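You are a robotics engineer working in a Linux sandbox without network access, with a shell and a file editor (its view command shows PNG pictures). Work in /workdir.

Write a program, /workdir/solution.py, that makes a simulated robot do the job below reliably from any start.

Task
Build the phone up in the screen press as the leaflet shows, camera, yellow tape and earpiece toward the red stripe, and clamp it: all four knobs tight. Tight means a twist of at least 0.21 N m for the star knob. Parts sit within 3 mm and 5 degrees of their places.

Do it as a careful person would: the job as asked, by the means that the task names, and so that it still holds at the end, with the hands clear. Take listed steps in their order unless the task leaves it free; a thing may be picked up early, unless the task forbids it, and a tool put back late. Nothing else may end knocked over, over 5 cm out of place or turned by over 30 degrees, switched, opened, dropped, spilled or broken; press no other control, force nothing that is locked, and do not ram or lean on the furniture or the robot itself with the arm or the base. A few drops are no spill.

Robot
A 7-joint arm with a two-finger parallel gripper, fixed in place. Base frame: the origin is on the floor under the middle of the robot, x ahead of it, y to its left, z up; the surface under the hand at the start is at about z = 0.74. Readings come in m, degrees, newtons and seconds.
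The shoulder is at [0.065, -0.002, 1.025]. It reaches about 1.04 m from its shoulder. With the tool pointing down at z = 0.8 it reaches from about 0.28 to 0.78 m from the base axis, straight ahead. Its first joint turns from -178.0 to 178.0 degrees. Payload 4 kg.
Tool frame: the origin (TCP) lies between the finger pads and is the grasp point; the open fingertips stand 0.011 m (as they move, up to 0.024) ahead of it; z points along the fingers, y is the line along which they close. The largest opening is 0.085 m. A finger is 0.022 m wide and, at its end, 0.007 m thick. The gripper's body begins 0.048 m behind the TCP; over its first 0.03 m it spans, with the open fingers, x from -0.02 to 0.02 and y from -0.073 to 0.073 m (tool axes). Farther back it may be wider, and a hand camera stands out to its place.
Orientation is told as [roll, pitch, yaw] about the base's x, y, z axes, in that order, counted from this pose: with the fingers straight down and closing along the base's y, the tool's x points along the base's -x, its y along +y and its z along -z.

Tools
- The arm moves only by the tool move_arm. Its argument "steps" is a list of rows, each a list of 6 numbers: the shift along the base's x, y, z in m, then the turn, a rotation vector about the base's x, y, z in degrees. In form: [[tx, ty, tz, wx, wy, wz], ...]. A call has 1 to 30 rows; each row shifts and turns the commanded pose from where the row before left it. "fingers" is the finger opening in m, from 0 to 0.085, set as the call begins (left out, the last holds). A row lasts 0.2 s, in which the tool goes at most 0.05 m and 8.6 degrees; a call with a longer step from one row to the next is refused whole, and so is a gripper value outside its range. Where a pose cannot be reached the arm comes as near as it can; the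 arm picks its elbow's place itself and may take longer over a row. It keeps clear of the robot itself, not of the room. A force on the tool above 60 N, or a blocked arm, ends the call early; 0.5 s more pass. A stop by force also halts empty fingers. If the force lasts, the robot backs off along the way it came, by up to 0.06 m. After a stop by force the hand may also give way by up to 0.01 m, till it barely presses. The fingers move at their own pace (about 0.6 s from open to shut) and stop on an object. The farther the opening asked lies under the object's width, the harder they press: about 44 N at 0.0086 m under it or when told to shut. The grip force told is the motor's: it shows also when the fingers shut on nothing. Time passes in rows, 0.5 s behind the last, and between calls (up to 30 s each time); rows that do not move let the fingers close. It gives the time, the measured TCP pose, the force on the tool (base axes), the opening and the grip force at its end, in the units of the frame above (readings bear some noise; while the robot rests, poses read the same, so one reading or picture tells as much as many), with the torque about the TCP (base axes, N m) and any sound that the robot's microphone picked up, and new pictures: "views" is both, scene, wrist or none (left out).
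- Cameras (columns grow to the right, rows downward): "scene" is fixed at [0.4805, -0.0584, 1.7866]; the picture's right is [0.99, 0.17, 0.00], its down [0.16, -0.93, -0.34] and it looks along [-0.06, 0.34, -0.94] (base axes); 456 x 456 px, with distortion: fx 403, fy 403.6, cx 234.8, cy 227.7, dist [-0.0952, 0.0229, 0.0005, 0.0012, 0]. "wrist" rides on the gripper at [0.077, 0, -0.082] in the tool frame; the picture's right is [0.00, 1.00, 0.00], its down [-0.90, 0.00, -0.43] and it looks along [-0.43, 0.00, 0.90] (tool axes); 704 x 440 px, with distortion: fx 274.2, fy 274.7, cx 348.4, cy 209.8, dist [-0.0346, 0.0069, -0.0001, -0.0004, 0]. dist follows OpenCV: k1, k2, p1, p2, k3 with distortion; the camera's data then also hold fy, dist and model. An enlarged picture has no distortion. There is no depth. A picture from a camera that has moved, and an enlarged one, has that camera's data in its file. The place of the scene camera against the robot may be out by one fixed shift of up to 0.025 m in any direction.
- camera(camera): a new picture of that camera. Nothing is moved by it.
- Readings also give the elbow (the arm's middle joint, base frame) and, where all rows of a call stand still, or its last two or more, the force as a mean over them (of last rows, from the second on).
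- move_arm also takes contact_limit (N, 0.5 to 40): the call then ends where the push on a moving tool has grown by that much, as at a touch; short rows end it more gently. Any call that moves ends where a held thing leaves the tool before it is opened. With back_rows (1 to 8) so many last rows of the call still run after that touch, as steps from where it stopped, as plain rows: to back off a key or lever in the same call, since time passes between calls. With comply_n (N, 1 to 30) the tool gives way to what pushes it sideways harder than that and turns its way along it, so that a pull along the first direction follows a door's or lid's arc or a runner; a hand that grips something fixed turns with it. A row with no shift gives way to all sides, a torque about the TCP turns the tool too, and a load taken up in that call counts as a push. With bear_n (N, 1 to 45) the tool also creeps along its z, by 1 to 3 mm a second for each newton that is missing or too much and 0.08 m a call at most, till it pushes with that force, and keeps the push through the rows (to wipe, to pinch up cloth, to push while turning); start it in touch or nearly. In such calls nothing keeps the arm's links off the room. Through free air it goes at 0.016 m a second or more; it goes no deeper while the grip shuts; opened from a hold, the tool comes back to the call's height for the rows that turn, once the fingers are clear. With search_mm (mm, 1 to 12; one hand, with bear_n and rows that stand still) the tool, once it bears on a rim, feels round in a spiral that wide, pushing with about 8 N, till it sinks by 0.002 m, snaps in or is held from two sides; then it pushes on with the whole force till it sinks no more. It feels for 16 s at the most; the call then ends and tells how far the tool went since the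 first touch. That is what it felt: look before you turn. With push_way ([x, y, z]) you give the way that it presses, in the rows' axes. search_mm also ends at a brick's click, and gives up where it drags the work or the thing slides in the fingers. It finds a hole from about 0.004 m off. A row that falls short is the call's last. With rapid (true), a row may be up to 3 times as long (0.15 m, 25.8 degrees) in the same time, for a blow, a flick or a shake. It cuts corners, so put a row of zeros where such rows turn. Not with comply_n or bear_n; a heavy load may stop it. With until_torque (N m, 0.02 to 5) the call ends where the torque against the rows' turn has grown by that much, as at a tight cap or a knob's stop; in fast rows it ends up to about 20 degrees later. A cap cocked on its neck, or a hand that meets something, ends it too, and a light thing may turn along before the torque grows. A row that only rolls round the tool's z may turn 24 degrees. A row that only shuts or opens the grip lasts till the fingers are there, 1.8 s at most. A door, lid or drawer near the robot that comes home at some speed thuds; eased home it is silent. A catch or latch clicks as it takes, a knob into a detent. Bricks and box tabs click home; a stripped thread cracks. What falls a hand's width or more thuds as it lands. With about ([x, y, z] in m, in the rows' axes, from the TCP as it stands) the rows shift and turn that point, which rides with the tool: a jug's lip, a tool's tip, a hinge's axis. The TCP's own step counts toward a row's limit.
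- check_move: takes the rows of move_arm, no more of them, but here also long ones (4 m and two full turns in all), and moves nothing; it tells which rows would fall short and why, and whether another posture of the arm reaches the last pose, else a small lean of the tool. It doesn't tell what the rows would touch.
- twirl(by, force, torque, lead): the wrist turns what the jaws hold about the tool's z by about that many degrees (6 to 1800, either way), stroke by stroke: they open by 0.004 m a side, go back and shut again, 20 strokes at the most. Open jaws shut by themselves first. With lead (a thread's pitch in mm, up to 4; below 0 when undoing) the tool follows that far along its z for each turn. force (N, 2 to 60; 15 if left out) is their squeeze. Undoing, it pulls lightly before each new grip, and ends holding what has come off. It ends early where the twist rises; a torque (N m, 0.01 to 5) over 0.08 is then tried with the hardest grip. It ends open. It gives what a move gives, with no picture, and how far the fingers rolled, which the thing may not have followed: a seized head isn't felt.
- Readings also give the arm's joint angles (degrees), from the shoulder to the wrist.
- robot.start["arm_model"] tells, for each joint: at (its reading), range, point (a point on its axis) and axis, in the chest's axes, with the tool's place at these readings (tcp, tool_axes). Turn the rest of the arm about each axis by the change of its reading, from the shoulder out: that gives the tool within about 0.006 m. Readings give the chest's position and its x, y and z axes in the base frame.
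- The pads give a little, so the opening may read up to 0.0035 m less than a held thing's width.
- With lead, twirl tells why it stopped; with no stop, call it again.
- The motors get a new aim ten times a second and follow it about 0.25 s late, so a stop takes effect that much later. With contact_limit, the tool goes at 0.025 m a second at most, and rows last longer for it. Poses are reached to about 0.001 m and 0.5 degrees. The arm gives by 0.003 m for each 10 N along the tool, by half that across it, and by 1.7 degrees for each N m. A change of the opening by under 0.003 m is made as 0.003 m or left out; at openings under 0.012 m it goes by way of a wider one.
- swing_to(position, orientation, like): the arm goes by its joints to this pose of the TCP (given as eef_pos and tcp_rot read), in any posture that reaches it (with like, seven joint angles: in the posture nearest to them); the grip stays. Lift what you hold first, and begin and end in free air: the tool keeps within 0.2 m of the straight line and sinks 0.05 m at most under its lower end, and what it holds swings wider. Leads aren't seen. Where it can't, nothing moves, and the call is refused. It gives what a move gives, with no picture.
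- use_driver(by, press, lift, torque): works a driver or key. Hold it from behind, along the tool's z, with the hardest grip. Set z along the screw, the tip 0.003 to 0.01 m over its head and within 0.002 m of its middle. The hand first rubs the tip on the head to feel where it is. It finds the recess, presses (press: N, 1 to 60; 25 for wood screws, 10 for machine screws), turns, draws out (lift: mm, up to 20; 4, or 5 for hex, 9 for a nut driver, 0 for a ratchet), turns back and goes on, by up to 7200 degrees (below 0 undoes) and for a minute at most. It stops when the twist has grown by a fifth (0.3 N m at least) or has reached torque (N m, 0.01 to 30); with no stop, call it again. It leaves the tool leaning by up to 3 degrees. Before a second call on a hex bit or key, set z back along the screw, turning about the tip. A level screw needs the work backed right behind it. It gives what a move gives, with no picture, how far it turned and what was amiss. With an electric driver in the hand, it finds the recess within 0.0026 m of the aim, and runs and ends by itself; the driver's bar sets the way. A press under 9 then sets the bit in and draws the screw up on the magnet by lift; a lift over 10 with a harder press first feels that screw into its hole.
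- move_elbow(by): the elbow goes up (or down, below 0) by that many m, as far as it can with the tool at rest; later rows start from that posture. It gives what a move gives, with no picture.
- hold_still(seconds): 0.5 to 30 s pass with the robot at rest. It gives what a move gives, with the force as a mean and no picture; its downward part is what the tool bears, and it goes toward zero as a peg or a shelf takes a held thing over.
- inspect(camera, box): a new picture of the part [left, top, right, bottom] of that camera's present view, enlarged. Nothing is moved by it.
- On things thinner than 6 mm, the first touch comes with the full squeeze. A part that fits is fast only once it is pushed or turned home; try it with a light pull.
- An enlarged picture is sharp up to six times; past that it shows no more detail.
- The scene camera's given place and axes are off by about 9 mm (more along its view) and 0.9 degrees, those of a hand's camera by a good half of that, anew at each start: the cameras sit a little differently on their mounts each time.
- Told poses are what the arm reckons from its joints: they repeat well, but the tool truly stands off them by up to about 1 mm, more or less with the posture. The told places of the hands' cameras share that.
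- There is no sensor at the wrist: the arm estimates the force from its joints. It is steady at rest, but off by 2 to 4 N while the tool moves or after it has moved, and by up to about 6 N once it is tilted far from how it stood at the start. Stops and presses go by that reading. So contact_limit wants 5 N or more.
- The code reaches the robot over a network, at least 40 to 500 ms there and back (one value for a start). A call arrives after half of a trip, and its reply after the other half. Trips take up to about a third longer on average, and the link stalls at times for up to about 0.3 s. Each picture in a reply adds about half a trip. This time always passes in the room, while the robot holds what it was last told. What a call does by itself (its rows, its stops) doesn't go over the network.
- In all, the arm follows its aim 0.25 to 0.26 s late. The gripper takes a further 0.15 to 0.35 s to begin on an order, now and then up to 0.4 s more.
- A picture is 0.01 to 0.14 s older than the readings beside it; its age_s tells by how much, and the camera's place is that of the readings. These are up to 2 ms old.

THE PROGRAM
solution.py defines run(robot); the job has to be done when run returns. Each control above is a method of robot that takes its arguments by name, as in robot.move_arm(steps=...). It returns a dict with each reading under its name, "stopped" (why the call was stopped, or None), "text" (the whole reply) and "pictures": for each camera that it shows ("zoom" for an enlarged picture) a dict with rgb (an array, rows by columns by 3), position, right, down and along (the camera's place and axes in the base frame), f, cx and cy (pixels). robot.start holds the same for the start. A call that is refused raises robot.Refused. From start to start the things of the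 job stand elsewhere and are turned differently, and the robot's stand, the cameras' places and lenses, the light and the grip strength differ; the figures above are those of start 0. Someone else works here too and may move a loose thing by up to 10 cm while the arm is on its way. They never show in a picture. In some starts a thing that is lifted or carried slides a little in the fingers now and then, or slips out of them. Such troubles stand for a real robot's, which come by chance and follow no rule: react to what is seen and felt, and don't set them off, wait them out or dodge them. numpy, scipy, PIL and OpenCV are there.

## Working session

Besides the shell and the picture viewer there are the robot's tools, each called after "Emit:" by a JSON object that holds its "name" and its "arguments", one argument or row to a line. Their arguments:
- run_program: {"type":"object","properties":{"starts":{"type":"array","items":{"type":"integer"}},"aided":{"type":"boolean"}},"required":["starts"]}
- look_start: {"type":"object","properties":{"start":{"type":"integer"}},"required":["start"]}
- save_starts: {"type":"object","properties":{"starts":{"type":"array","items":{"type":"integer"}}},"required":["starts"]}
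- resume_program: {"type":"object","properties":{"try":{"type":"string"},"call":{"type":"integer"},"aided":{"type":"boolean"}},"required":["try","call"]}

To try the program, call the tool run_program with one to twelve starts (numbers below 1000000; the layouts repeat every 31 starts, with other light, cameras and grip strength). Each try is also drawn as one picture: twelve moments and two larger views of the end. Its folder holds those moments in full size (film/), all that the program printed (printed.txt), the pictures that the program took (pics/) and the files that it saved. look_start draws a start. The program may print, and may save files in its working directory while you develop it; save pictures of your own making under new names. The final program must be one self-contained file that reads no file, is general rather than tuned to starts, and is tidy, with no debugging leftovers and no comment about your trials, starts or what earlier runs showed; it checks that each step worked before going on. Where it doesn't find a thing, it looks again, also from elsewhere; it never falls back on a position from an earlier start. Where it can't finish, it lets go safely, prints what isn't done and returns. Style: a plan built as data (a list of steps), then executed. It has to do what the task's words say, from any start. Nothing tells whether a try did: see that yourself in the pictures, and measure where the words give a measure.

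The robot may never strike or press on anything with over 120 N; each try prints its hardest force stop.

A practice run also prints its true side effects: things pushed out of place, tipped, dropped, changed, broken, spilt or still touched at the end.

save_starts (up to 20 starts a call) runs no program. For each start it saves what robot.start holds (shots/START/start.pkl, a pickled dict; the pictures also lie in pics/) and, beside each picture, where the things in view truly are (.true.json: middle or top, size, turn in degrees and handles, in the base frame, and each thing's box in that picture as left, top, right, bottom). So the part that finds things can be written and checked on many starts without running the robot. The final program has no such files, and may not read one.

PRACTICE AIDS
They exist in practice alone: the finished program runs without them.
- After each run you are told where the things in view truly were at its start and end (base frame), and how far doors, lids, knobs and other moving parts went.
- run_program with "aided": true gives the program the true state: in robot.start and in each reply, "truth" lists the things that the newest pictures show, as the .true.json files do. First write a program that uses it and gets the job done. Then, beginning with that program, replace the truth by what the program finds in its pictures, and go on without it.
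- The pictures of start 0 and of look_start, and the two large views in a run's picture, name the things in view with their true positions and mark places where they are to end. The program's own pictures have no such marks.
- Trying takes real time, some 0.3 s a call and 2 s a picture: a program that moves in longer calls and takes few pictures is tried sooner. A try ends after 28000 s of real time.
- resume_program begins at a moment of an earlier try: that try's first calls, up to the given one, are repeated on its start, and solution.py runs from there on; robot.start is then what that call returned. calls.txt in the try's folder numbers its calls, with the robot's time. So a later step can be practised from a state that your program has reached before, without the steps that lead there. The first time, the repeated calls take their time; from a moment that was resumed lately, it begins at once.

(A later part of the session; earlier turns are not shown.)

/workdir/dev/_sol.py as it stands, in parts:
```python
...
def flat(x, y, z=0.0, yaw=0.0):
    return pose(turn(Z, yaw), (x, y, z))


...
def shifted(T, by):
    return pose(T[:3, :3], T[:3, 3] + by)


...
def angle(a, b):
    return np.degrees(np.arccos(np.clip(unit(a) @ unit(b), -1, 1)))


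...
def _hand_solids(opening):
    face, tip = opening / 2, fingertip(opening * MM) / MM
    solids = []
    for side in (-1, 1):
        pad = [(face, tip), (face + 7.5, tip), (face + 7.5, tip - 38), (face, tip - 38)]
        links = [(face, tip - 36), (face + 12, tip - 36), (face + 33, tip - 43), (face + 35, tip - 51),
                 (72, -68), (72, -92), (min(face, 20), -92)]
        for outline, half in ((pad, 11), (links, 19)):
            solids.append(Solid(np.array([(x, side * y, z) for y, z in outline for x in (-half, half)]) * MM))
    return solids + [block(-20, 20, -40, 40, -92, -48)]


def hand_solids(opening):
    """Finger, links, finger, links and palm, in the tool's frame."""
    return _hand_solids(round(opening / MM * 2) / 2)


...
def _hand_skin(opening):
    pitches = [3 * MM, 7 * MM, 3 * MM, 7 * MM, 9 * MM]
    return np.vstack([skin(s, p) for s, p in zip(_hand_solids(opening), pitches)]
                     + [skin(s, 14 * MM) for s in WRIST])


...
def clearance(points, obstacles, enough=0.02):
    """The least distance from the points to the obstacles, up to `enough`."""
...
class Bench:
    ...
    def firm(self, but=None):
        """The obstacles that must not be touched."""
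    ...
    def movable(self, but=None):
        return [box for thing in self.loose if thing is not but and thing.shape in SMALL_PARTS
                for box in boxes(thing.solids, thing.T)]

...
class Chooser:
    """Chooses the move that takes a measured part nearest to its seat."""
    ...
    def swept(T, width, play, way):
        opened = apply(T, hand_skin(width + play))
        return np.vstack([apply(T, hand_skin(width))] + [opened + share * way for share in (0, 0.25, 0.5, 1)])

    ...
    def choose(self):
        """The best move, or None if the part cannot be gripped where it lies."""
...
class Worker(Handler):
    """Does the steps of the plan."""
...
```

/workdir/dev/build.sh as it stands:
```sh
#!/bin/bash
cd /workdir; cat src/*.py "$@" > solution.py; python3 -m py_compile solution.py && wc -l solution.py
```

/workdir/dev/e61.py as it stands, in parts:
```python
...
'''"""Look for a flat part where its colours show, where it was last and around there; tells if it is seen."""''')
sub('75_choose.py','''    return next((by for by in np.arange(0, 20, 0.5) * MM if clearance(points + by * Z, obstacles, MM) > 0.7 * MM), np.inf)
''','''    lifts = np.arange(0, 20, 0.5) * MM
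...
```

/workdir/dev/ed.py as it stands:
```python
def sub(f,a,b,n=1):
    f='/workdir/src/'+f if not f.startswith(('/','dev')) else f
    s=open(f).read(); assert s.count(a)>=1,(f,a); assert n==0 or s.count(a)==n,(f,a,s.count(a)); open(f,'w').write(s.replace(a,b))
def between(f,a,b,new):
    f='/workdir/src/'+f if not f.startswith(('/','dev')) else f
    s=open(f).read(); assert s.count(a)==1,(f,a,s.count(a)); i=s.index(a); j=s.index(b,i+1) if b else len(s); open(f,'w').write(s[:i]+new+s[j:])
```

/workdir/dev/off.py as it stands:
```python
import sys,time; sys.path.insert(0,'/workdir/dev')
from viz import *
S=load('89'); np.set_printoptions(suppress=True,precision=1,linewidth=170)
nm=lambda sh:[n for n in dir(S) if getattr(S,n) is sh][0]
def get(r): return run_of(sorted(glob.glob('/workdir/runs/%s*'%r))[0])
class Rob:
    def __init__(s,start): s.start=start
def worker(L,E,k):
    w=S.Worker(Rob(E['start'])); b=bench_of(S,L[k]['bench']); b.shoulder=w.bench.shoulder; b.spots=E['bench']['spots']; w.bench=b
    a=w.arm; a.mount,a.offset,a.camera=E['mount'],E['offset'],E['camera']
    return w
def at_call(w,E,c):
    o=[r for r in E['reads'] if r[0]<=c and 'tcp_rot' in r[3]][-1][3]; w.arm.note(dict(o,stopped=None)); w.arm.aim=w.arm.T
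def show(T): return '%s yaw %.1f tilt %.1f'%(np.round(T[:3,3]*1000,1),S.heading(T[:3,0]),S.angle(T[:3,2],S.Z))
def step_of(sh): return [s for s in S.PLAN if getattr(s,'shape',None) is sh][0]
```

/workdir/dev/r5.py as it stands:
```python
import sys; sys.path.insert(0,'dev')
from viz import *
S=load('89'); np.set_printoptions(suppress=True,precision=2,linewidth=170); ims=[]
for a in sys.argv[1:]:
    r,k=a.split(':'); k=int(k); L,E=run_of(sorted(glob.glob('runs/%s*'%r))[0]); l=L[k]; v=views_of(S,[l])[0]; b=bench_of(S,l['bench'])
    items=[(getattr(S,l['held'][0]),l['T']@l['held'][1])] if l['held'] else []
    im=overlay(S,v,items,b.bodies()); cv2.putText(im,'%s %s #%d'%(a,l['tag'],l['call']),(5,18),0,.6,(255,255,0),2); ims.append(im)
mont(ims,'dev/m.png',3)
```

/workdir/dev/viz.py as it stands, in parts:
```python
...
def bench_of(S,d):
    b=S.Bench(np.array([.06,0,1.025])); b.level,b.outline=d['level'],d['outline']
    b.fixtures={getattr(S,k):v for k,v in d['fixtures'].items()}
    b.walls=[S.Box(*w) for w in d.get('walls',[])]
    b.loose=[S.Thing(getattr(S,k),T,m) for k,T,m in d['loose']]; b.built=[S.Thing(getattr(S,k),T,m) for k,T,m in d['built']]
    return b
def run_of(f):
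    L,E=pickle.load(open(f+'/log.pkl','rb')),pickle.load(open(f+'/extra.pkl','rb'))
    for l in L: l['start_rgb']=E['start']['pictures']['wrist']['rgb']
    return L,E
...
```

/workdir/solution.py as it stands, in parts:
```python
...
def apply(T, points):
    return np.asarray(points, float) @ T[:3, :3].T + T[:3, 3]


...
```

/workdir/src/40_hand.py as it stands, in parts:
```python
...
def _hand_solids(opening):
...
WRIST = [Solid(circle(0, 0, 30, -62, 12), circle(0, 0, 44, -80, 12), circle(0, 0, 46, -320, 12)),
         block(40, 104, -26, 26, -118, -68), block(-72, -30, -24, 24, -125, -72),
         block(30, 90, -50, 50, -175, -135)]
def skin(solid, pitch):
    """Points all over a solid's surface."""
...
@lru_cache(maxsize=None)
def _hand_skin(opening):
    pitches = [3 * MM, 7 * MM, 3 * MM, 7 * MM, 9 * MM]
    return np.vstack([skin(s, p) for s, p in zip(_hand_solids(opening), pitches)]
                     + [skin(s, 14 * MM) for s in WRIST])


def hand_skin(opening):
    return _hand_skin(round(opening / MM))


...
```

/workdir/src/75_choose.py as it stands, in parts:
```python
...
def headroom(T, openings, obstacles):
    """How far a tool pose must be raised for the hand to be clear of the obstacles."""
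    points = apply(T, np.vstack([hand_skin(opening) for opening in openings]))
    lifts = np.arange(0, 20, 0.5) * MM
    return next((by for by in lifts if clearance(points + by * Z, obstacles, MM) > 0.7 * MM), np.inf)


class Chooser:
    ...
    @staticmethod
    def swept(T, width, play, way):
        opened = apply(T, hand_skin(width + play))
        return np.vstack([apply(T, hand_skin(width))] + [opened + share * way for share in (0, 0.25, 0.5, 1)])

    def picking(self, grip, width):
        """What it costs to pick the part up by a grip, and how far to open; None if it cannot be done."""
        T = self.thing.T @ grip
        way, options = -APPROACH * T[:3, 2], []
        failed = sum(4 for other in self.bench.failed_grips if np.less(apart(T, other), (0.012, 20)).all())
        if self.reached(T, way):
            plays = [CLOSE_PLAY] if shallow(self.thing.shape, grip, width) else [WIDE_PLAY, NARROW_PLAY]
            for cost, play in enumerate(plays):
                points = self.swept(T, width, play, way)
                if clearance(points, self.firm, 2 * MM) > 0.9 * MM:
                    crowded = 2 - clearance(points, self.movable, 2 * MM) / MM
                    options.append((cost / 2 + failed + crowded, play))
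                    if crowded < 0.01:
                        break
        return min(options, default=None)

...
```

```bash
cd /workdir; cp -r src old/src_078pre; cp dev/_sol.py dev/_old.py; cd dev; cat > e1.py <<'E'
from ed import *
sub('40_hand.py',"""        links = [(face, tip - 36),""","""        back = [(face + 7, tip - 7), (face + 11, tip - 7), (face + 13, tip - 12), (face + 13, tip - 38),
                (face + 7, tip - 38)]
        links = [(face, tip - 36),""")
sub('40_hand.py',"((pad, 11), (links, 19))","((pad, 11), (back, 7.5), (links, 19))")
sub('40_hand.py','"""Finger, links, finger, links and palm, in the tool\'s frame."""','"""The pad, its back and the links of either finger, and the palm, in the tool\'s frame."""')
sub('40_hand.py',"pitches = [3 * MM, 7 * MM, 3 * MM, 7 * MM, 9 * MM]","pitches = [3 * MM, 3 * MM, 7 * MM] * 2 + [9 * MM]")
E
python3 e1.py; cd ..; tail -n +74 dev/q4.txt | grep -v 'STOP set' ; cat > dev/q5.py <<'E'
import sys; sys.path.insert(0,'dev')
from off import *
import _old as O, viz
from multiprocessing import Pool
MM=1e-3
def plan(M,L,E,k):
    w=M.Worker(Rob(E['start'])); b=bench_of(M,L[k]['bench']); b.shoulder=w.bench.shoulder; b.spots=E['bench']['spots']
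    if L[k+1]['tag']!='regard' or not L[k+1]['held']: return
    sh=getattr(M,L[k+1]['held'][0]); p=(L[k+1]['T']@L[k+1]['held'][1])[:3,3]
    th=min([t for t in b.loose if t.shape is sh],key=lambda t:np.linalg.norm(t.T[:3,3]-p))
    step=[s for s in M.PLAN if getattr(s,'shape',None) is sh][0]
    t0=time.time(); c=M.Chooser(w.arm.chain,b,th,step); m=c.choose()
    if not m: return 'NONE'
    T=th.T@m.grip
    cl=S.clearance(S.Chooser.swept(T,m.width,m.play,-S.APPROACH*T[:3,2]),b.movable(th),0.008)
    return 'w%.0f+%.0f %2.0f>%2.0f %s mov %.1f (%.0fs)'%(m.width*1e3,m.play*1e3,M.angle(T[:3,2],-M.Z),M.angle((m.goal@m.grip)[:3,2],-M.Z),'seat' if m.final else 'rest',cl*1e3,time.time()-t0)
def job(a):
    f,ks=a; L,E=run_of('runs/'+f); out=[]
    for k in ks:
        while L[k]['tag']!='pick': k-=1
        if any(o[0]==k for o in out): continue
        out.append((k,L[k+1]['held'][0],plan(O,L,E,k),plan(S,L,E,k)))
    for o in out: print(f,*o,sep='  |  ',flush=True)
if __name__=='__main__':
    D={}
    for line in open('dev/q4.txt'):
        f,k=line.split()[:2]; D.setdefault(f,[]).append(int(k))
    items=list(D.items())[:int(sys.argv[1])]
    with Pool(2) as p: p.map(job,items,1)
E
time OMP_NUM_THREADS=1 OPENBLAS_NUM_THREADS=1 python3 dev/q5.py 16
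```

```text
077_start1117 66 STOP pick [3.4 8.  8.  4.8 3.2 1.7]
060_start17 56 BAR pick [ 0.6 -0.2 -0.2  8.   8.   8. ]
061_start17 66 BAR pick [2.1 1.8 1.8 8.  8.  8. ]
061_start17 169 BAR pick [0.2 0.1 0.1 8.  8.  8. ]
062_start17 11 BAR pick [0.9 0.3 0.3 8.  8.  8. ]
062_start17 17 BAR pick [1.8 0.3 0.3 8.  8.  8. ]
062_start17 89 BAR pick [1.5 0.4 0.4 8.  8.  8. ]
063_start17 28 BAR pick [1.4 0.3 0.3 8.  8.  8. ]
063_start17 108 BAR pick [2.1 0.1 0.1 8.  8.  8. ]
063_start17 114 BAR pick [1.9 1.9 1.9 8.  8.  8. ]
064_start1003 18 STOP pick [2.  1.7 1.7 8.  8.  8. ]
064_start1011 232 SPACER pick [ 0.8  4.7 -1.7  8.   8.   8. ]
064_start17 73 STOP pick [ 2.6  8.   8.   5.9  1.7 -0.5]
064_start17 218 SPACER pick [2.7 2.3 0.2 8.  8.  8. ]
065_start1060 227 SPACER pick [2.9 3.6 1.7 8.  8.  8. ]
065_start1060 259 KNOB pick [1.9 0.6 0.6 8.  8.  8. ]
066_start1062 60 STOP pick [ 1.6 -1.1 -1.1  8.   8.   8. ]
066_start1064 52 STOP pick [ 1.2 -1.7 -1.7  8.   8.   8. ]
066_start1064 58 STOP pick [7.1 8.  8.  8.  3.4 0.1]
066_start1065 66 STOP pick [2.1 1.3 1.3 8.  8.  8. ]
067_start1069 217 SPACER pick [3.4 3.6 1.8 8.  8.  8. ]
067_start1071 60 STOP pick [3.2 8.  8.  7.4 2.6 0.3]
067_start1071 207 SPACER pick [3.3 3.7 1.7 8.  8.  8. ]
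067_start1072 94 STOP pick [4.2 2.6 1.4 8.  8.  8. ]
067_start1073 253 SPACER pick [ 1.1  4.9 -1.2  8.   8.   8. ]
067_start1089 129 STOP pick [ 1.2 -0.5 -0.1  8.   8.   8. ]
072_start149  |  39  |  STOP  |  w30+6  0> 3 rest mov 8.0 (1s)  |  w30+6  0> 3 rest mov 8.0 (1s)
072_start149  |  51  |  STOP  |  w30+12 23>20 seat mov 8.0 (1s)  |  w30+12 28>15 seat mov 8.0 (1s)
072_start173  |  146  |  STOP  |  w30+12 23>20 seat mov 8.0 (1s)  |  w30+12 28>15 seat mov 8.0 (2s)
072_start25  |  25  |  STOP  |  w30+12 23>20 seat mov 8.0 (1s)  |  w30+12 28>15 seat mov 8.0 (2s)
074_start1105  |  38  |  STOP  |  w30+12 23>20 seat mov 8.0 (2s)  |  w30+12 28>15 seat mov 8.0 (2s)
072_start166  |  17  |  STOP  |  w21+12  0> 0 seat mov 8.0 (3s)  |  w21+12  0> 0 seat mov 8.0 (4s)
072_start166  |  37  |  STOP  |  w30+12 23>20 seat mov 8.0 (2s)  |  w30+12 28>15 seat mov 8.0 (2s)
072_start166  |  57  |  STOP  |  w30+6 25>20 seat mov 8.0 (1s)  |  w30+6 25>20 seat mov 8.0 (1s)
072_start166  |  76  |  STOP  |  w30+12 23>20 seat mov 8.0 (2s)  |  w30+6 28>15 seat mov 8.0 (2s)
072_start166  |  90  |  STOP  |  w21+6 20>15 seat mov 8.0 (3s)  |  w21+6 20>15 seat mov 8.0 (3s)
074_start57  |  80  |  STOP  |  w21+6  5> 5 seat mov 8.0 (3s)  |  w21+6  0> 0 seat mov 8.0 (6s)
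074_start59  |  54  |  STOP  |  w30+12 23>20 seat mov 8.0 (0s)  |  w30+12 28>15 seat mov 8.0 (1s)
074_start58  |  37  |  STOP  |  w30+6 23>20 seat mov -1.7 (2s)  |  w21+6 34>15 seat mov 8.0 (2s)
074_start58  |  78  |  STOP  |  w30+12 23>20 seat mov 8.0 (1s)  |  w30+12 28>15 seat mov 8.0 (1s)
074_start60  |  46  |  STOP  |  w21+6  0> 0 seat mov 8.0 (3s)  |  w21+6  5> 5 seat mov 8.0 (5s)
074_start61  |  18  |  STOP  |  w30+12 23>20 seat mov 7.7 (2s)  |  w30+12 28>15 seat mov 8.0 (2s)
074_start61  |  72  |  STOP  |  w30+12 23>20 seat mov 8.0 (1s)  |  w30+12 28>15 seat mov 8.0 (1s)
074_start61  |  78  |  STOP  |  w30+12 23>20 seat mov 8.0 (1s)  |  w30+12 28>15 seat mov 8.0 (1s)
075_start1109  |  30  |  STOP  |  w30+12 23>20 seat mov 8.0 (2s)  |  w30+12 28>15 seat mov 8.0 (2s)
075_start121  |  54  |  STOP  |  w30+12 23>20 seat mov 8.0 (0s)  |  w30+12 28>15 seat mov 8.0 (1s)
075_start59  |  54  |  STOP  |  w30+12 23>20 seat mov 8.0 (0s)  |  w30+12 23>20 seat mov 8.0 (0s)
077_start1112  |  24  |  STOP  |  w30+6 23>20 seat mov -1.9 (2s)  |  w21+6 34>15 seat mov 8.0 (2s)
077_start1113  |  53  |  STOP  |  w30+12 23>20 seat mov 8.0 (0s)  |  w30+12 23>20 seat mov 8.0 (0s)
075_start1107  |  30  |  STOP  |  w30+12 23>20 seat mov 8.0 (1s)  |  w30+12 28>15 seat mov 8.0 (2s)
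075_start1107  |  55  |  STOP  |  w30+12 23>20 seat mov 8.0 (2s)  |  w30+12 28>15 seat mov 8.0 (2s)
075_start1107  |  81  |  STOP  |  w30+12 23>20 seat mov 8.0 (1s)  |  w30+12 28>15 seat mov 8.0 (1s)
075_start1107  |  203  |  SPACER  |  w19+12  0> 0 seat mov 8.0 (4s)  |  w19+12  0> 0 seat mov 8.0 (4s)
real	0m50.986s
user	1m37.474s
sys	0m0.920s
```

```bash
cd /workdir/dev; cat > e2.py <<'E'
from ed import *
sub('75_choose.py',"crowded = 2 - clearance(points, self.movable, 2 * MM) / MM","crowded = 2 * (3 - clearance(points, self.movable, 3 * MM) / MM)")
E
python3 e2.py; cd ..; cat > dev/q6.py <<'E'
import sys; sys.path.insert(0,'dev')
from q5 import *
def job2(f):
    L,E=run_of('runs/'+f); n=0; out=[]
    for k,l in enumerate(L[:-1]):
        if l['tag']=='pick' and L[k+1]['held']:
            a,b=plan(O,L,E,k),plan(S,L,E,k); n+=1
            if a and b and a.split('(')[0]!=b.split('(')[0]: out.append((k,L[k+1]['held'][0],a,b))
        if l['tag']=='regard' and l['held'] and L[k+1]['tag']=='sight' and not L[k+1]['held'] and getattr(S,l['held'][0]) in S.FLAT_PARTS:
            T=S.shifted(l['T'],-4*MM*S.Z); op=l['opening']
            h=[M.headroom(T,(op,op+0.007),bench_of(M,l['bench']).firm())*1e3 for M in (O,S)]
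            if h[0]!=h[1]: out.append((k,l['held'][0],'headroom',h))
    print(f,n,'picks',flush=True)
    for o in out: print('   ',*o,sep='  |  ',flush=True)
with Pool(2) as p: p.map(job2,sys.argv[1:],1)
E
time OMP_NUM_THREADS=1 OPENBLAS_NUM_THREADS=1 python3 dev/q6.py $(cd runs; ls -d 077_start111[1345] 074_start58 075_start1107 062_start17 063_start17)
```

```text
074_start58 22 picks
     |  37  |  STOP  |  w30+6 23>20 seat mov -1.7 (2s)  |  w21+6 34>15 seat mov 8.0 (2s)
     |  78  |  STOP  |  w30+12 23>20 seat mov 8.0 (1s)  |  w30+12 28>15 seat mov 8.0 (1s)
075_start1107 22 picks
     |  30  |  STOP  |  w30+12 23>20 seat mov 8.0 (2s)  |  w30+12 28>15 seat mov 8.0 (2s)
     |  55  |  STOP  |  w30+12 23>20 seat mov 8.0 (2s)  |  w30+12 28>15 seat mov 8.0 (2s)
     |  81  |  STOP  |  w30+12 23>20 seat mov 8.0 (1s)  |  w30+12 28>15 seat mov 8.0 (1s)
077_start1113 23 picks
077_start1111 21 picks
077_start1114 21 picks
     |  44  |  STOP  |  w21+6  0> 0 seat mov 8.0 (3s)  |  w21+6  5> 5 seat mov 8.0 (4s)
077_start1115 28 picks
     |  17  |  STOP  |  w30+12 23>20 seat mov 7.7 (2s)  |  w30+12 28>15 seat mov 8.0 (2s)
     |  96  |  STOP  |  w30+12 23>20 seat mov 8.0 (1s)  |  w30+12 28>15 seat mov 8.0 (1s)multiprocessing.pool.RemoteTraceback: 
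"""
Traceback (most recent call last):
  File "/workdir/dev/q6.py", line 7, in job2
    a,b=plan(O,L,E,k),plan(S,L,E,k); n+=1
        ~~~~^^^^^^^^^
  File "/workdir/dev/q5.py", line 12, in plan
    t0=time.time(); c=M.Chooser(w.arm.chain,b,th,step); m=c.choose()
                      ~~~~~~~~~^^^^^^^^^^^^^^^^^^^^^^^
  File "/workdir/dev/_old.py", line 2011, in __init__
    self.spots = bench.bare_spots(thing)
                 ~~~~~~~~~~~~~~~~^^^^^^^
  File "/workdir/dev/_old.py", line 1658, in bare_spots
    for point, _ in sorted(self.spots, key=cost):
                    ~~~~~~^^^^^^^^^^^^^^^^^^^^^^
  File "/workdir/dev/_old.py", line 1655, in cost
    return self.awkwardness(point, space) + 0.3 * gap(point, self.press[:3, 3]) + 0.2 * gap(point, thing.middle)
           ~~~~~~~~~~~~~~~~^^^^^^^^^^^^^^
  File "/workdir/dev/_old.py", line 1633, in awkwardness
    + max(0.2 - self.off_leaflet(point), 0) * 2 + max(0.12 - self.inland(point), 0) * 3)
                                                             ~~~~~~~~~~~^^^^^^^
  File "/workdir/dev/_old.py", line 1463, in inland
    T, half = self.outline
    ^^^^^^^
ValueError: too many values to unpack (expected 2)
"""

The above exception was the direct cause of the following exception:

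Traceback (most recent call last):
  File "/workdir/dev/q6.py", line 15, in <module>
    with Pool(2) as p: p.map(job2,sys.argv[1:],1)
                       ~~~~~^^^^^^^^^^^^^^^^^^^^^
ValueError: too many values to unpack (expected 2)

real	2m21.275s
user	4m8.990s
sys	0m1.760s
```

```bash
cd /workdir; cat > dev/q7.py <<'E'
import sys; sys.path.insert(0,'dev')
from q5 import *
ref=run_of('runs/'+[os.path.basename(f) for f in sorted(glob.glob('runs/07[2-7]_*')) if os.path.exists(f+'/log.pkl')][0])[0][-1]['bench']['outline']
def job2(a):
    f,ks=a; L,E=run_of('runs/'+f)
    for k in ks:
        k-=1
        if len(L[k]['bench']['outline'])!=2: L[k]['bench']['outline']=(S.flat(0.6,0),np.array([1.,1.]))
        print(f,k,L[k+1]['held'][0],plan(O,L,E,k),plan(S,L,E,k),sep='  |  ',flush=True)
D={}
for line in open('dev/q4.txt'):
    f,k,sh,what=line.split()[:4]
    if what=='pick' and f<'070': D.setdefault(f,[]).append(int(k))
with Pool(2) as p: p.map(job2,list(D.items()),1)
E
time OMP_NUM_THREADS=1 OPENBLAS_NUM_THREADS=1 python3 dev/q7.py 2>&1 | tail -40
```

```text
061_start17  |  65  |  BAR  |  w20+12  2> 0 seat mov 8.0 (0s)  |  w20+12  2> 0 seat mov 8.0 (0s)
060_start17  |  55  |  BAR  |  w20+4 11> 0 seat mov 8.0 (1s)  |  w20+4 11> 0 seat mov 8.0 (1s)
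061_start17  |  168  |  BAR  |  w20+4  1> 0 seat mov 8.0 (1s)  |  w20+4  1> 0 seat mov 8.0 (1s)
062_start17  |  10  |  BAR  |  w20+6  0> 0 seat mov 8.0 (0s)  |  w20+6  0> 0 seat mov 8.0 (1s)
062_start17  |  16  |  BAR  |  w20+4 15> 0 seat mov 8.0 (0s)  |  w20+4 15> 0 seat mov 8.0 (0s)
063_start17  |  27  |  BAR  |  w20+6  0> 0 seat mov 8.0 (0s)  |  w20+6  0> 0 seat mov 8.0 (1s)
062_start17  |  88  |  BAR  |  w20+4 16> 0 seat mov 8.0 (0s)  |  w20+4 16> 0 seat mov 8.0 (0s)
063_start17  |  107  |  BAR  |  w20+6 17> 0 seat mov 8.0 (0s)  |  w20+4 17> 0 seat mov 8.0 (0s)
063_start17  |  113  |  BAR  |  w20+4  0> 0 seat mov 8.0 (0s)  |  w20+4  0> 0 seat mov 8.0 (0s)
064_start1011  |  231  |  SPACER  |  w19+12 20>20 seat mov 8.0 (2s)  |  w19+12 20>20 seat mov 8.0 (2s)
064_start1003  |  17  |  STOP  |  w21+12  0> 0 seat mov 8.0 (3s)  |  w21+12  0> 0 seat mov 8.0 (3s)
064_start17  |  72  |  STOP  |  w30+12 23>20 seat mov 1.6 (1s)  |  w30+12 28>15 seat mov 7.9 (2s)
065_start1060  |  226  |  SPACER  |  w19+12  0> 0 seat mov 8.0 (2s)  |  w19+12  0> 0 seat mov 8.0 (2s)
064_start17  |  217  |  SPACER  |  w19+12  0> 0 seat mov 8.0 (2s)  |  w19+12  0> 0 seat mov 8.0 (2s)
065_start1060  |  258  |  KNOB  |  w28+12  0> 0 seat mov 8.0 (1s)  |  w28+12  0> 0 seat mov 8.0 (1s)
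066_start1062  |  59  |  STOP  |  w21+12  0> 0 seat mov 8.0 (1s)  |  w21+6  0> 0 seat mov 8.0 (2s)
066_start1065  |  65  |  STOP  |  w21+6 28> 5 seat mov 8.0 (1s)  |  w21+6 28> 5 seat mov 8.0 (1s)
066_start1064  |  51  |  STOP  |  w30+6  8>34 rest mov 8.0 (2s)  |  NONE
066_start1064  |  57  |  STOP  |  w30+12 23>20 seat mov 3.1 (1s)  |  w30+12 23>20 seat mov 3.1 (1s)
067_start1071  |  59  |  STOP  |  w30+12 23>20 seat mov 1.9 (1s)  |  w30+12 28>15 seat mov 8.0 (1s)
067_start1069  |  216  |  SPACER  |  w19+12  0> 0 seat mov 8.0 (2s)  |  w19+12  0> 0 seat mov 8.0 (2s)
067_start1072  |  93  |  STOP  |  w21+12  0> 0 seat mov 8.0 (1s)  |  w21+12  0> 0 seat mov 8.0 (1s)
067_start1071  |  206  |  SPACER  |  w19+12  0> 0 seat mov 8.0 (2s)  |  w19+12  0> 0 seat mov 8.0 (2s)
067_start1073  |  252  |  SPACER  |  w19+6 20>20 seat mov 8.0 (1s)  |  w19+6 20>20 seat mov 8.0 (1s)
067_start1089  |  128  |  STOP  |  w21+12  0> 9 rest mov 8.0 (0s)  |  w21+6  5> 3 rest mov 8.0 (1s)
real	0m30.529s
user	0m56.848s
sys	0m1.675s
```

```bash
cd /workdir; python3 dev/r5.py 066_start1064:48 066_start1064:49 066_start1064:50 066_start1064:51 066_start1064:52 066_start1064:53; grep -n "#1[0-9][0-9] " runs/066_start1064/printed.txt | cut -c1-150 | sed -n 1,45p; python3 - <<'E'
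print([ (s,s%31) for s in range(1118,1150)])
E
```

```text
13: regard #102 p25 0.79 [-0.13 -0.41  0.01  0.01  0.01 -0.04]
14: sight #103 p26 0.89 [0.44 0.31 0.06] [ 0. -0.  0.]
15: settle #104 p26 0.35
16: regard #105 p27 0.78 [ 0.09 -0.03 -0.    0.01  0.05 -0.1 ]
17: sight #106 p28 0.83 [0.06 0.42 0.08] [-0.  -0.   0.1]
18: lower #112 p28 short 0.7 lag [0.24 0.52 2.69] F [ 1.3 -1.7  4.9]
19: regard #114 p29 0.77 [ 0.04 -0.01 -0.    0.    0.02 -0.03]
20: let_go #114 [-65.4  33.1   1. ] yaw -89.6 tilt 0.1 F [ 1.4 -1.7  4.9]
21: sight #119 p30 0.90 [ 0.25  0.39 -0.01] [-0. -0.  0.]
22: sight #126 p32 0.99 [ 0.19 -0.02  0.03] [-0. -0.  0.]
23: measure #127 p33 0.88 high 0.5 [-0.55  0.04  0.25] [ 0.7  0.3 -0.3]
24: inspect #127 p33 True
25: examine_small #134 p36 STOP True [306.4 224.  749.6] yaw 58.0 tilt 0.0
26: choose #134 p36 w21+12 0>0 seat
27: regard #145 p38 0.85 [ 0.09  0.11  0.    0.   -0.03  0.05]
28: pick #147 p38 op 20.8 grip 29
29: regard #152 p39 0.78 [-0.05 -0.04  0.   -0.   -0.02  0.03]
30: sight #153 p40 0.96 [0.29 0.32 0.05] [-0. -0. -0.]
31: settle #154 p40 0.14
32: regard #155 p41 0.75 [-0.04  0.02  0.   -0.01 -0.03  0.03]
33: sight #156 p42 0.96 [ 0.29 -0.01 -0.18] [-0.  0.  0.]
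34: lower #164 p42 short 0.6 lag [0.   0.   3.58] F [-0.1 -2.3  8.2]
35: regard #165 p43 0.78 [ 0.04 -0.02 -0.   -0.    0.01 -0.  ]
36: let_go #165 [ 66.  -31.7   0.6] yaw 90.0 tilt 0.1 F [-0.1 -2.3  8.2]
37: sight #170 p44 0.97 [ 0.04  0.13 -0.03] [-0.  0.  0.]
38: sight #177 p46 0.97 [-0.13  0.13 -0.07] [-0. -0. -0.]
39: measure #178 p47 0.93 high 0.2 [ 0.03 -0.28  0.1 ] [ 0.3  0.6 -0. ]
40: inspect #178 p47 True
41: examine_small #185 p50 STOP True [441.5  78.8 749.1] yaw 79.2 tilt 42.7
42: choose #185 p50 w30+6 8>34 down [573.5  98.9 759.9] yaw -28.3 tilt 26.7
43: regard #196 p52 0.71 [-0.89  0.21  0.12 -0.    0.    0.1 ]
44: pick #198 p52 op 29.6 grip 20
[(1118, 2), (1119, 3), (1120, 4), (1121, 5), (1122, 6), (1123, 7), (1124, 8), (1125, 9), (1126, 10), (1127, 11), (1128, 12), (1129, 13), (1130, 14), (1131, 15), (1132, 16), (1133, 17), (1134, 18), (1135, 19), (1136, 20), (1137, 21), (1138, 22), (1139, 23), (1140, 24), (1141, 25), (1142, 26), (1143, 27), (1144, 28), (1145, 29), (1146, 30), (1147, 0), (1148, 1), (1149, 2)]
```

View /workdir/dev/m.png

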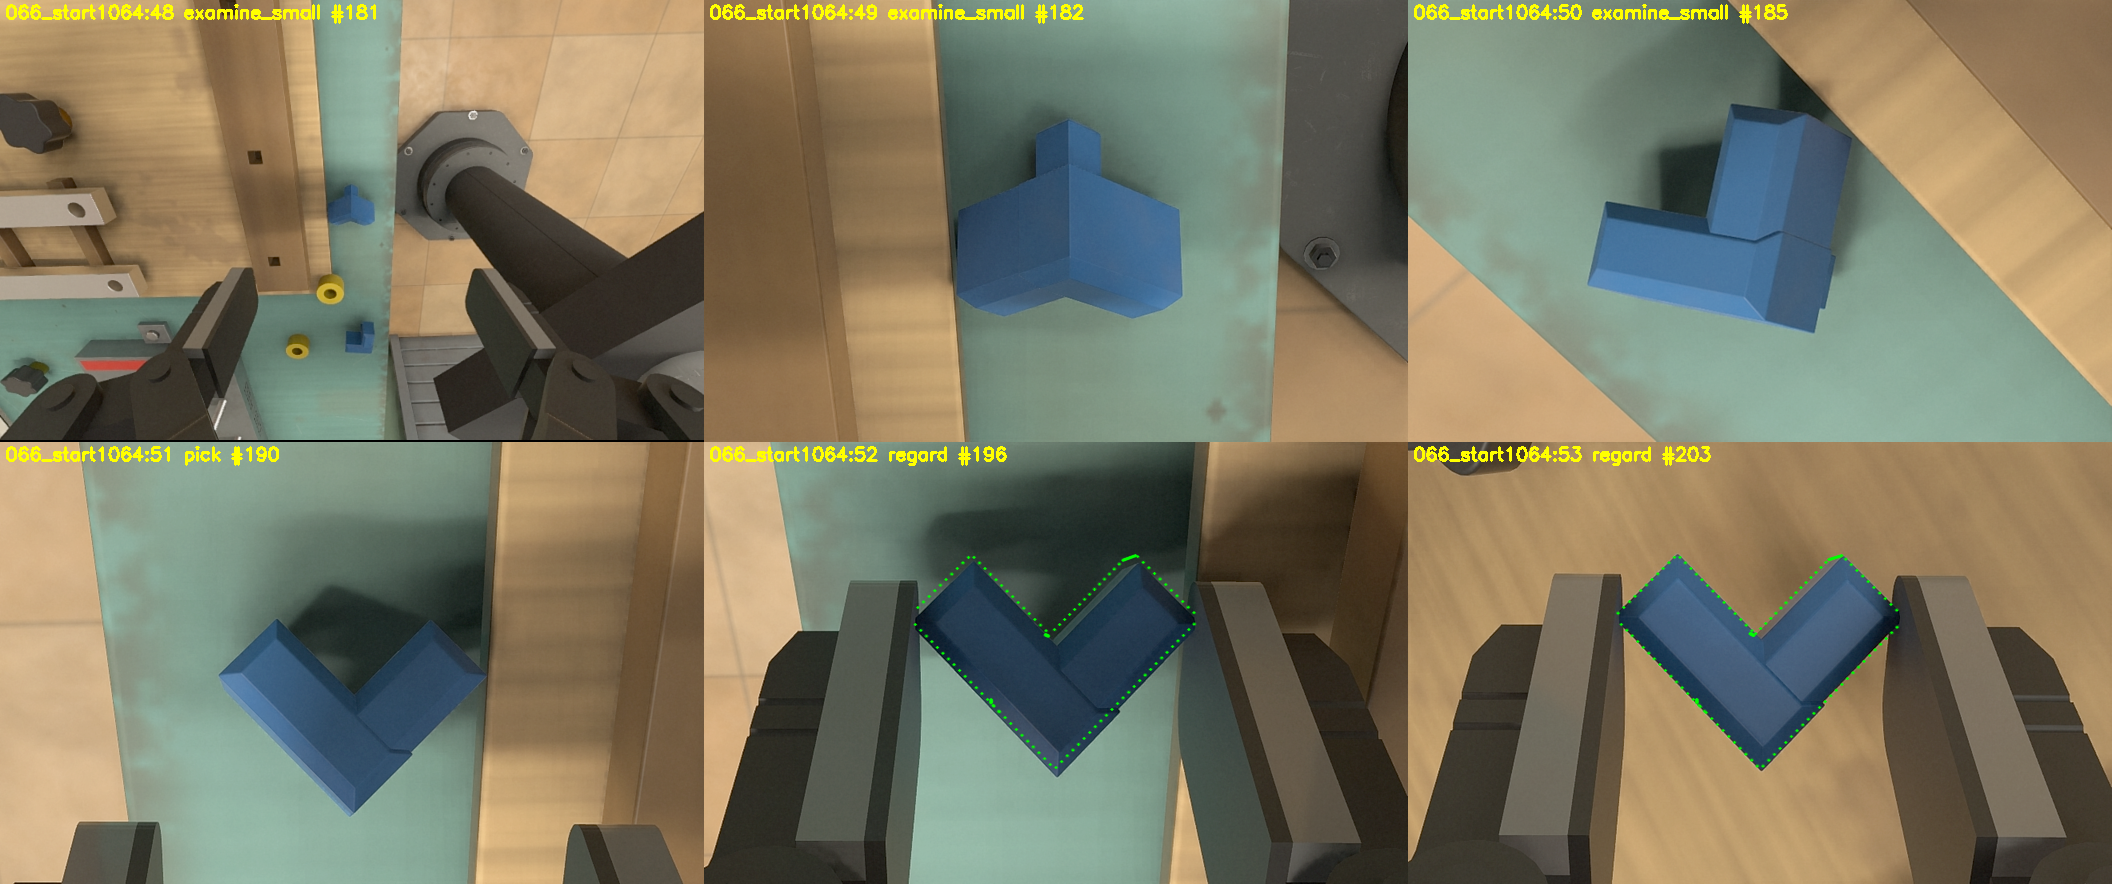

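```bash
cd /workdir/dev; cat > e3.py <<'E'
from ed import *
sub('40_hand.py','''def _hand_skin(opening):
    pitches = [3 * MM, 3 * MM, 7 * MM] * 2 + [9 * MM]
    return np.vstack([skin(s, p) for s, p in zip(_hand_solids(opening), pitches)]
                     + [skin(s, 14 * MM) for s in WRIST])


def hand_skin(opening):
    return _hand_skin(round(opening / MM))
''','''def _hand_skin(opening, backs):
    pitches = [3 * MM, 3 * MM if backs else None, 7 * MM] * 2 + [9 * MM]
    return np.vstack([skin(solid, pitch) for solid, pitch in zip(_hand_solids(opening), pitches) if pitch]
                     + [skin(solid, 14 * MM) for solid in WRIST])


def hand_skin(opening, backs=True):
    return _hand_skin(round(opening / MM), backs)
''')
sub('75_choose.py','''    def swept(T, width, play, way):
        opened = apply(T, hand_skin(width + play))
        return np.vstack([apply(T, hand_skin(width))] + [opened + share * way for share in (0, 0.25, 0.5, 1)])

    def picking(self, grip, width):
        """What it costs to pick the part up by a grip, and how far to open; None if it cannot be done."""
''','''    def swept(T, width, play, way, backs=True):
        opened = apply(T, hand_skin(width + play, backs))
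        return np.vstack([apply(T, hand_skin(width, backs))] + [opened + share * way for share in (0, 0.25, 0.5, 1)])

    def picking(self, grip, width):
        """What it costs to pick the part up by a grip, and how far to open; None if it cannot be done.

        It is costly to come near another small part, or to let the pads' bevelled backs brush something firm.
        """
''')
sub('75_choose.py','''                points = self.swept(T, width, play, way)
                if clearance(points, self.firm, 2 * MM) > 0.9 * MM:
                    crowded = 2 * (3 - clearance(points, self.movable, 3 * MM) / MM)
                    options.append((cost / 2 + failed + crowded, play))
                    if crowded < 0.01:
                        break
''','''                if clearance(self.swept(T, width, play, way, False), self.firm, 2 * MM) > 0.9 * MM:
                    points = self.swept(T, width, play, way)
                    brushing = 1 - clearance(points, self.firm, 1 * MM) / MM
                    crowding = 3 - clearance(points, self.movable, 3 * MM) / MM
                    if brushing < 3.5:
                        options.append((cost / 2 + failed + 2 * (brushing + crowding), play))
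                    if brushing + crowding < 0.01:
                        break
''')
E
python3 e3.py; cd ..; export OMP_NUM_THREADS=1 OPENBLAS_NUM_THREADS=1; python3 dev/q7.py 2>&1 | grep -v BAR| tail -40; python3 dev/q5.py 30 | grep -v "w30+12 23>20"; awk 'length>120' src/*.py; dev/build.sh; python3 -m pyflakes solution.py 2>&1 | head; wc -l solution.py
```

```text
064_start1011  |  231  |  SPACER  |  w19+12 20>20 seat mov 8.0 (2s)  |  w19+12 20>20 seat mov 8.0 (2s)
064_start1003  |  17  |  STOP  |  w21+12  0> 0 seat mov 8.0 (3s)  |  w21+12  0> 0 seat mov 8.0 (3s)
064_start17  |  72  |  STOP  |  w30+12 23>20 seat mov 1.6 (1s)  |  w30+12 28>15 seat mov 7.9 (2s)
065_start1060  |  226  |  SPACER  |  w19+12  0> 0 seat mov 8.0 (2s)  |  w19+12  0> 0 seat mov 8.0 (2s)
064_start17  |  217  |  SPACER  |  w19+12  0> 0 seat mov 8.0 (1s)  |  w19+12  0> 0 seat mov 8.0 (2s)
065_start1060  |  258  |  KNOB  |  w28+12  0> 0 seat mov 8.0 (1s)  |  w28+12  0> 0 seat mov 8.0 (1s)
066_start1062  |  59  |  STOP  |  w21+12  0> 0 seat mov 8.0 (1s)  |  w21+6  0> 0 seat mov 8.0 (3s)
066_start1065  |  65  |  STOP  |  w21+6 28> 5 seat mov 8.0 (1s)  |  w21+6 28> 5 seat mov 8.0 (1s)
066_start1064  |  51  |  STOP  |  w30+6  8>34 rest mov 8.0 (2s)  |  w30+6 13>31 rest mov 8.0 (3s)
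066_start1064  |  57  |  STOP  |  w30+12 23>20 seat mov 3.1 (0s)  |  w30+12 23>20 seat mov 3.1 (1s)
067_start1071  |  59  |  STOP  |  w30+12 23>20 seat mov 1.9 (1s)  |  w30+12 28>15 seat mov 8.0 (1s)
067_start1069  |  216  |  SPACER  |  w19+12  0> 0 seat mov 8.0 (2s)  |  w19+12  0> 0 seat mov 8.0 (3s)
067_start1071  |  206  |  SPACER  |  w19+12  0> 0 seat mov 8.0 (2s)  |  w19+12  0> 0 seat mov 8.0 (2s)
067_start1072  |  93  |  STOP  |  w21+12  0> 0 seat mov 8.0 (1s)  |  w21+12  0> 0 seat mov 8.0 (2s)
067_start1073  |  252  |  SPACER  |  w19+6 20>20 seat mov 8.0 (1s)  |  w19+6 20>20 seat mov 8.0 (1s)
067_start1089  |  128  |  STOP  |  w21+12  0> 9 rest mov 8.0 (0s)  |  w21+6  5> 3 rest mov 8.0 (1s)
072_start149  |  39  |  STOP  |  w30+6  0> 3 rest mov 8.0 (1s)  |  w30+6  0> 3 rest mov 8.0 (1s)
072_start166  |  17  |  STOP  |  w21+12  0> 0 seat mov 8.0 (3s)  |  w21+12  0> 0 seat mov 8.0 (4s)
072_start166  |  57  |  STOP  |  w30+6 25>20 seat mov 8.0 (1s)  |  w30+6 25>20 seat mov 8.0 (1s)
072_start166  |  90  |  STOP  |  w21+6 20>15 seat mov 8.0 (2s)  |  w21+6 20>15 seat mov 8.0 (3s)
074_start57  |  80  |  STOP  |  w21+6  5> 5 seat mov 8.0 (3s)  |  w21+6  0> 0 seat mov 8.0 (6s)
074_start58  |  37  |  STOP  |  w30+6 23>20 seat mov -1.7 (2s)  |  w21+6 34>15 seat mov 8.0 (3s)
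074_start60  |  46  |  STOP  |  w21+6  0> 0 seat mov 8.0 (4s)  |  w21+6  0> 0 seat mov 8.0 (6s)
077_start1112  |  24  |  STOP  |  w30+6 23>20 seat mov -1.9 (2s)  |  w21+6 34>15 seat mov 8.0 (3s)
075_start1107  |  203  |  SPACER  |  w19+12  0> 0 seat mov 8.0 (4s)  |  w19+12  0> 0 seat mov 8.0 (4s)
077_start1114  |  44  |  STOP  |  w21+6  0> 0 seat mov 8.0 (4s)  |  w21+6  0> 0 seat mov 8.0 (6s)
2581 solution.py
python3.13: No module named pyflakes
2581 solution.py
multiprocessing.pool.RemoteTraceback: 
"""
Traceback (most recent call last):
  File "/workdir/dev/q5.py", line 22, in job
    out.append((k,L[k+1]['held'][0],plan(O,L,E,k),plan(S,L,E,k)))
                                    ~~~~^^^^^^^^^
  File "/workdir/dev/q5.py", line 12, in plan
    t0=time.time(); c=M.Chooser(w.arm.chain,b,th,step); m=c.choose()
                      ~~~~~~~~~^^^^^^^^^^^^^^^^^^^^^^^
  File "/workdir/dev/_old.py", line 2011, in __init__
    self.spots = bench.bare_spots(thing)
                 ~~~~~~~~~~~~~~~~^^^^^^^
  File "/workdir/dev/_old.py", line 1658, in bare_spots
    for point, _ in sorted(self.spots, key=cost):
                    ~~~~~~^^^^^^^^^^^^^^^^^^^^^^
  File "/workdir/dev/_old.py", line 1655, in cost
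    return self.awkwardness(point, space) + 0.3 * gap(point, self.press[:3, 3]) + 0.2 * gap(point, thing.middle)
           ~~~~~~~~~~~~~~~~^^^^^^^^^^^^^^
  File "/workdir/dev/_old.py", line 1633, in awkwardness
    + max(0.2 - self.off_leaflet(point), 0) * 2 + max(0.12 - self.inland(point), 0) * 3)
                                                             ~~~~~~~~~~~^^^^^^^
  File "/workdir/dev/_old.py", line 1463, in inland
    T, half = self.outline
    ^^^^^^^
ValueError: too many values to unpack (expected 2)
"""

The above exception was the direct cause of the following exception:

Traceback (most recent call last):
  File "/workdir/dev/q5.py", line 29, in <module>
    with Pool(2) as p: p.map(job,items,1)
                       ~~~~~^^^^^^^^^^^^^
ValueError: too many values to unpack (expected 2)
```

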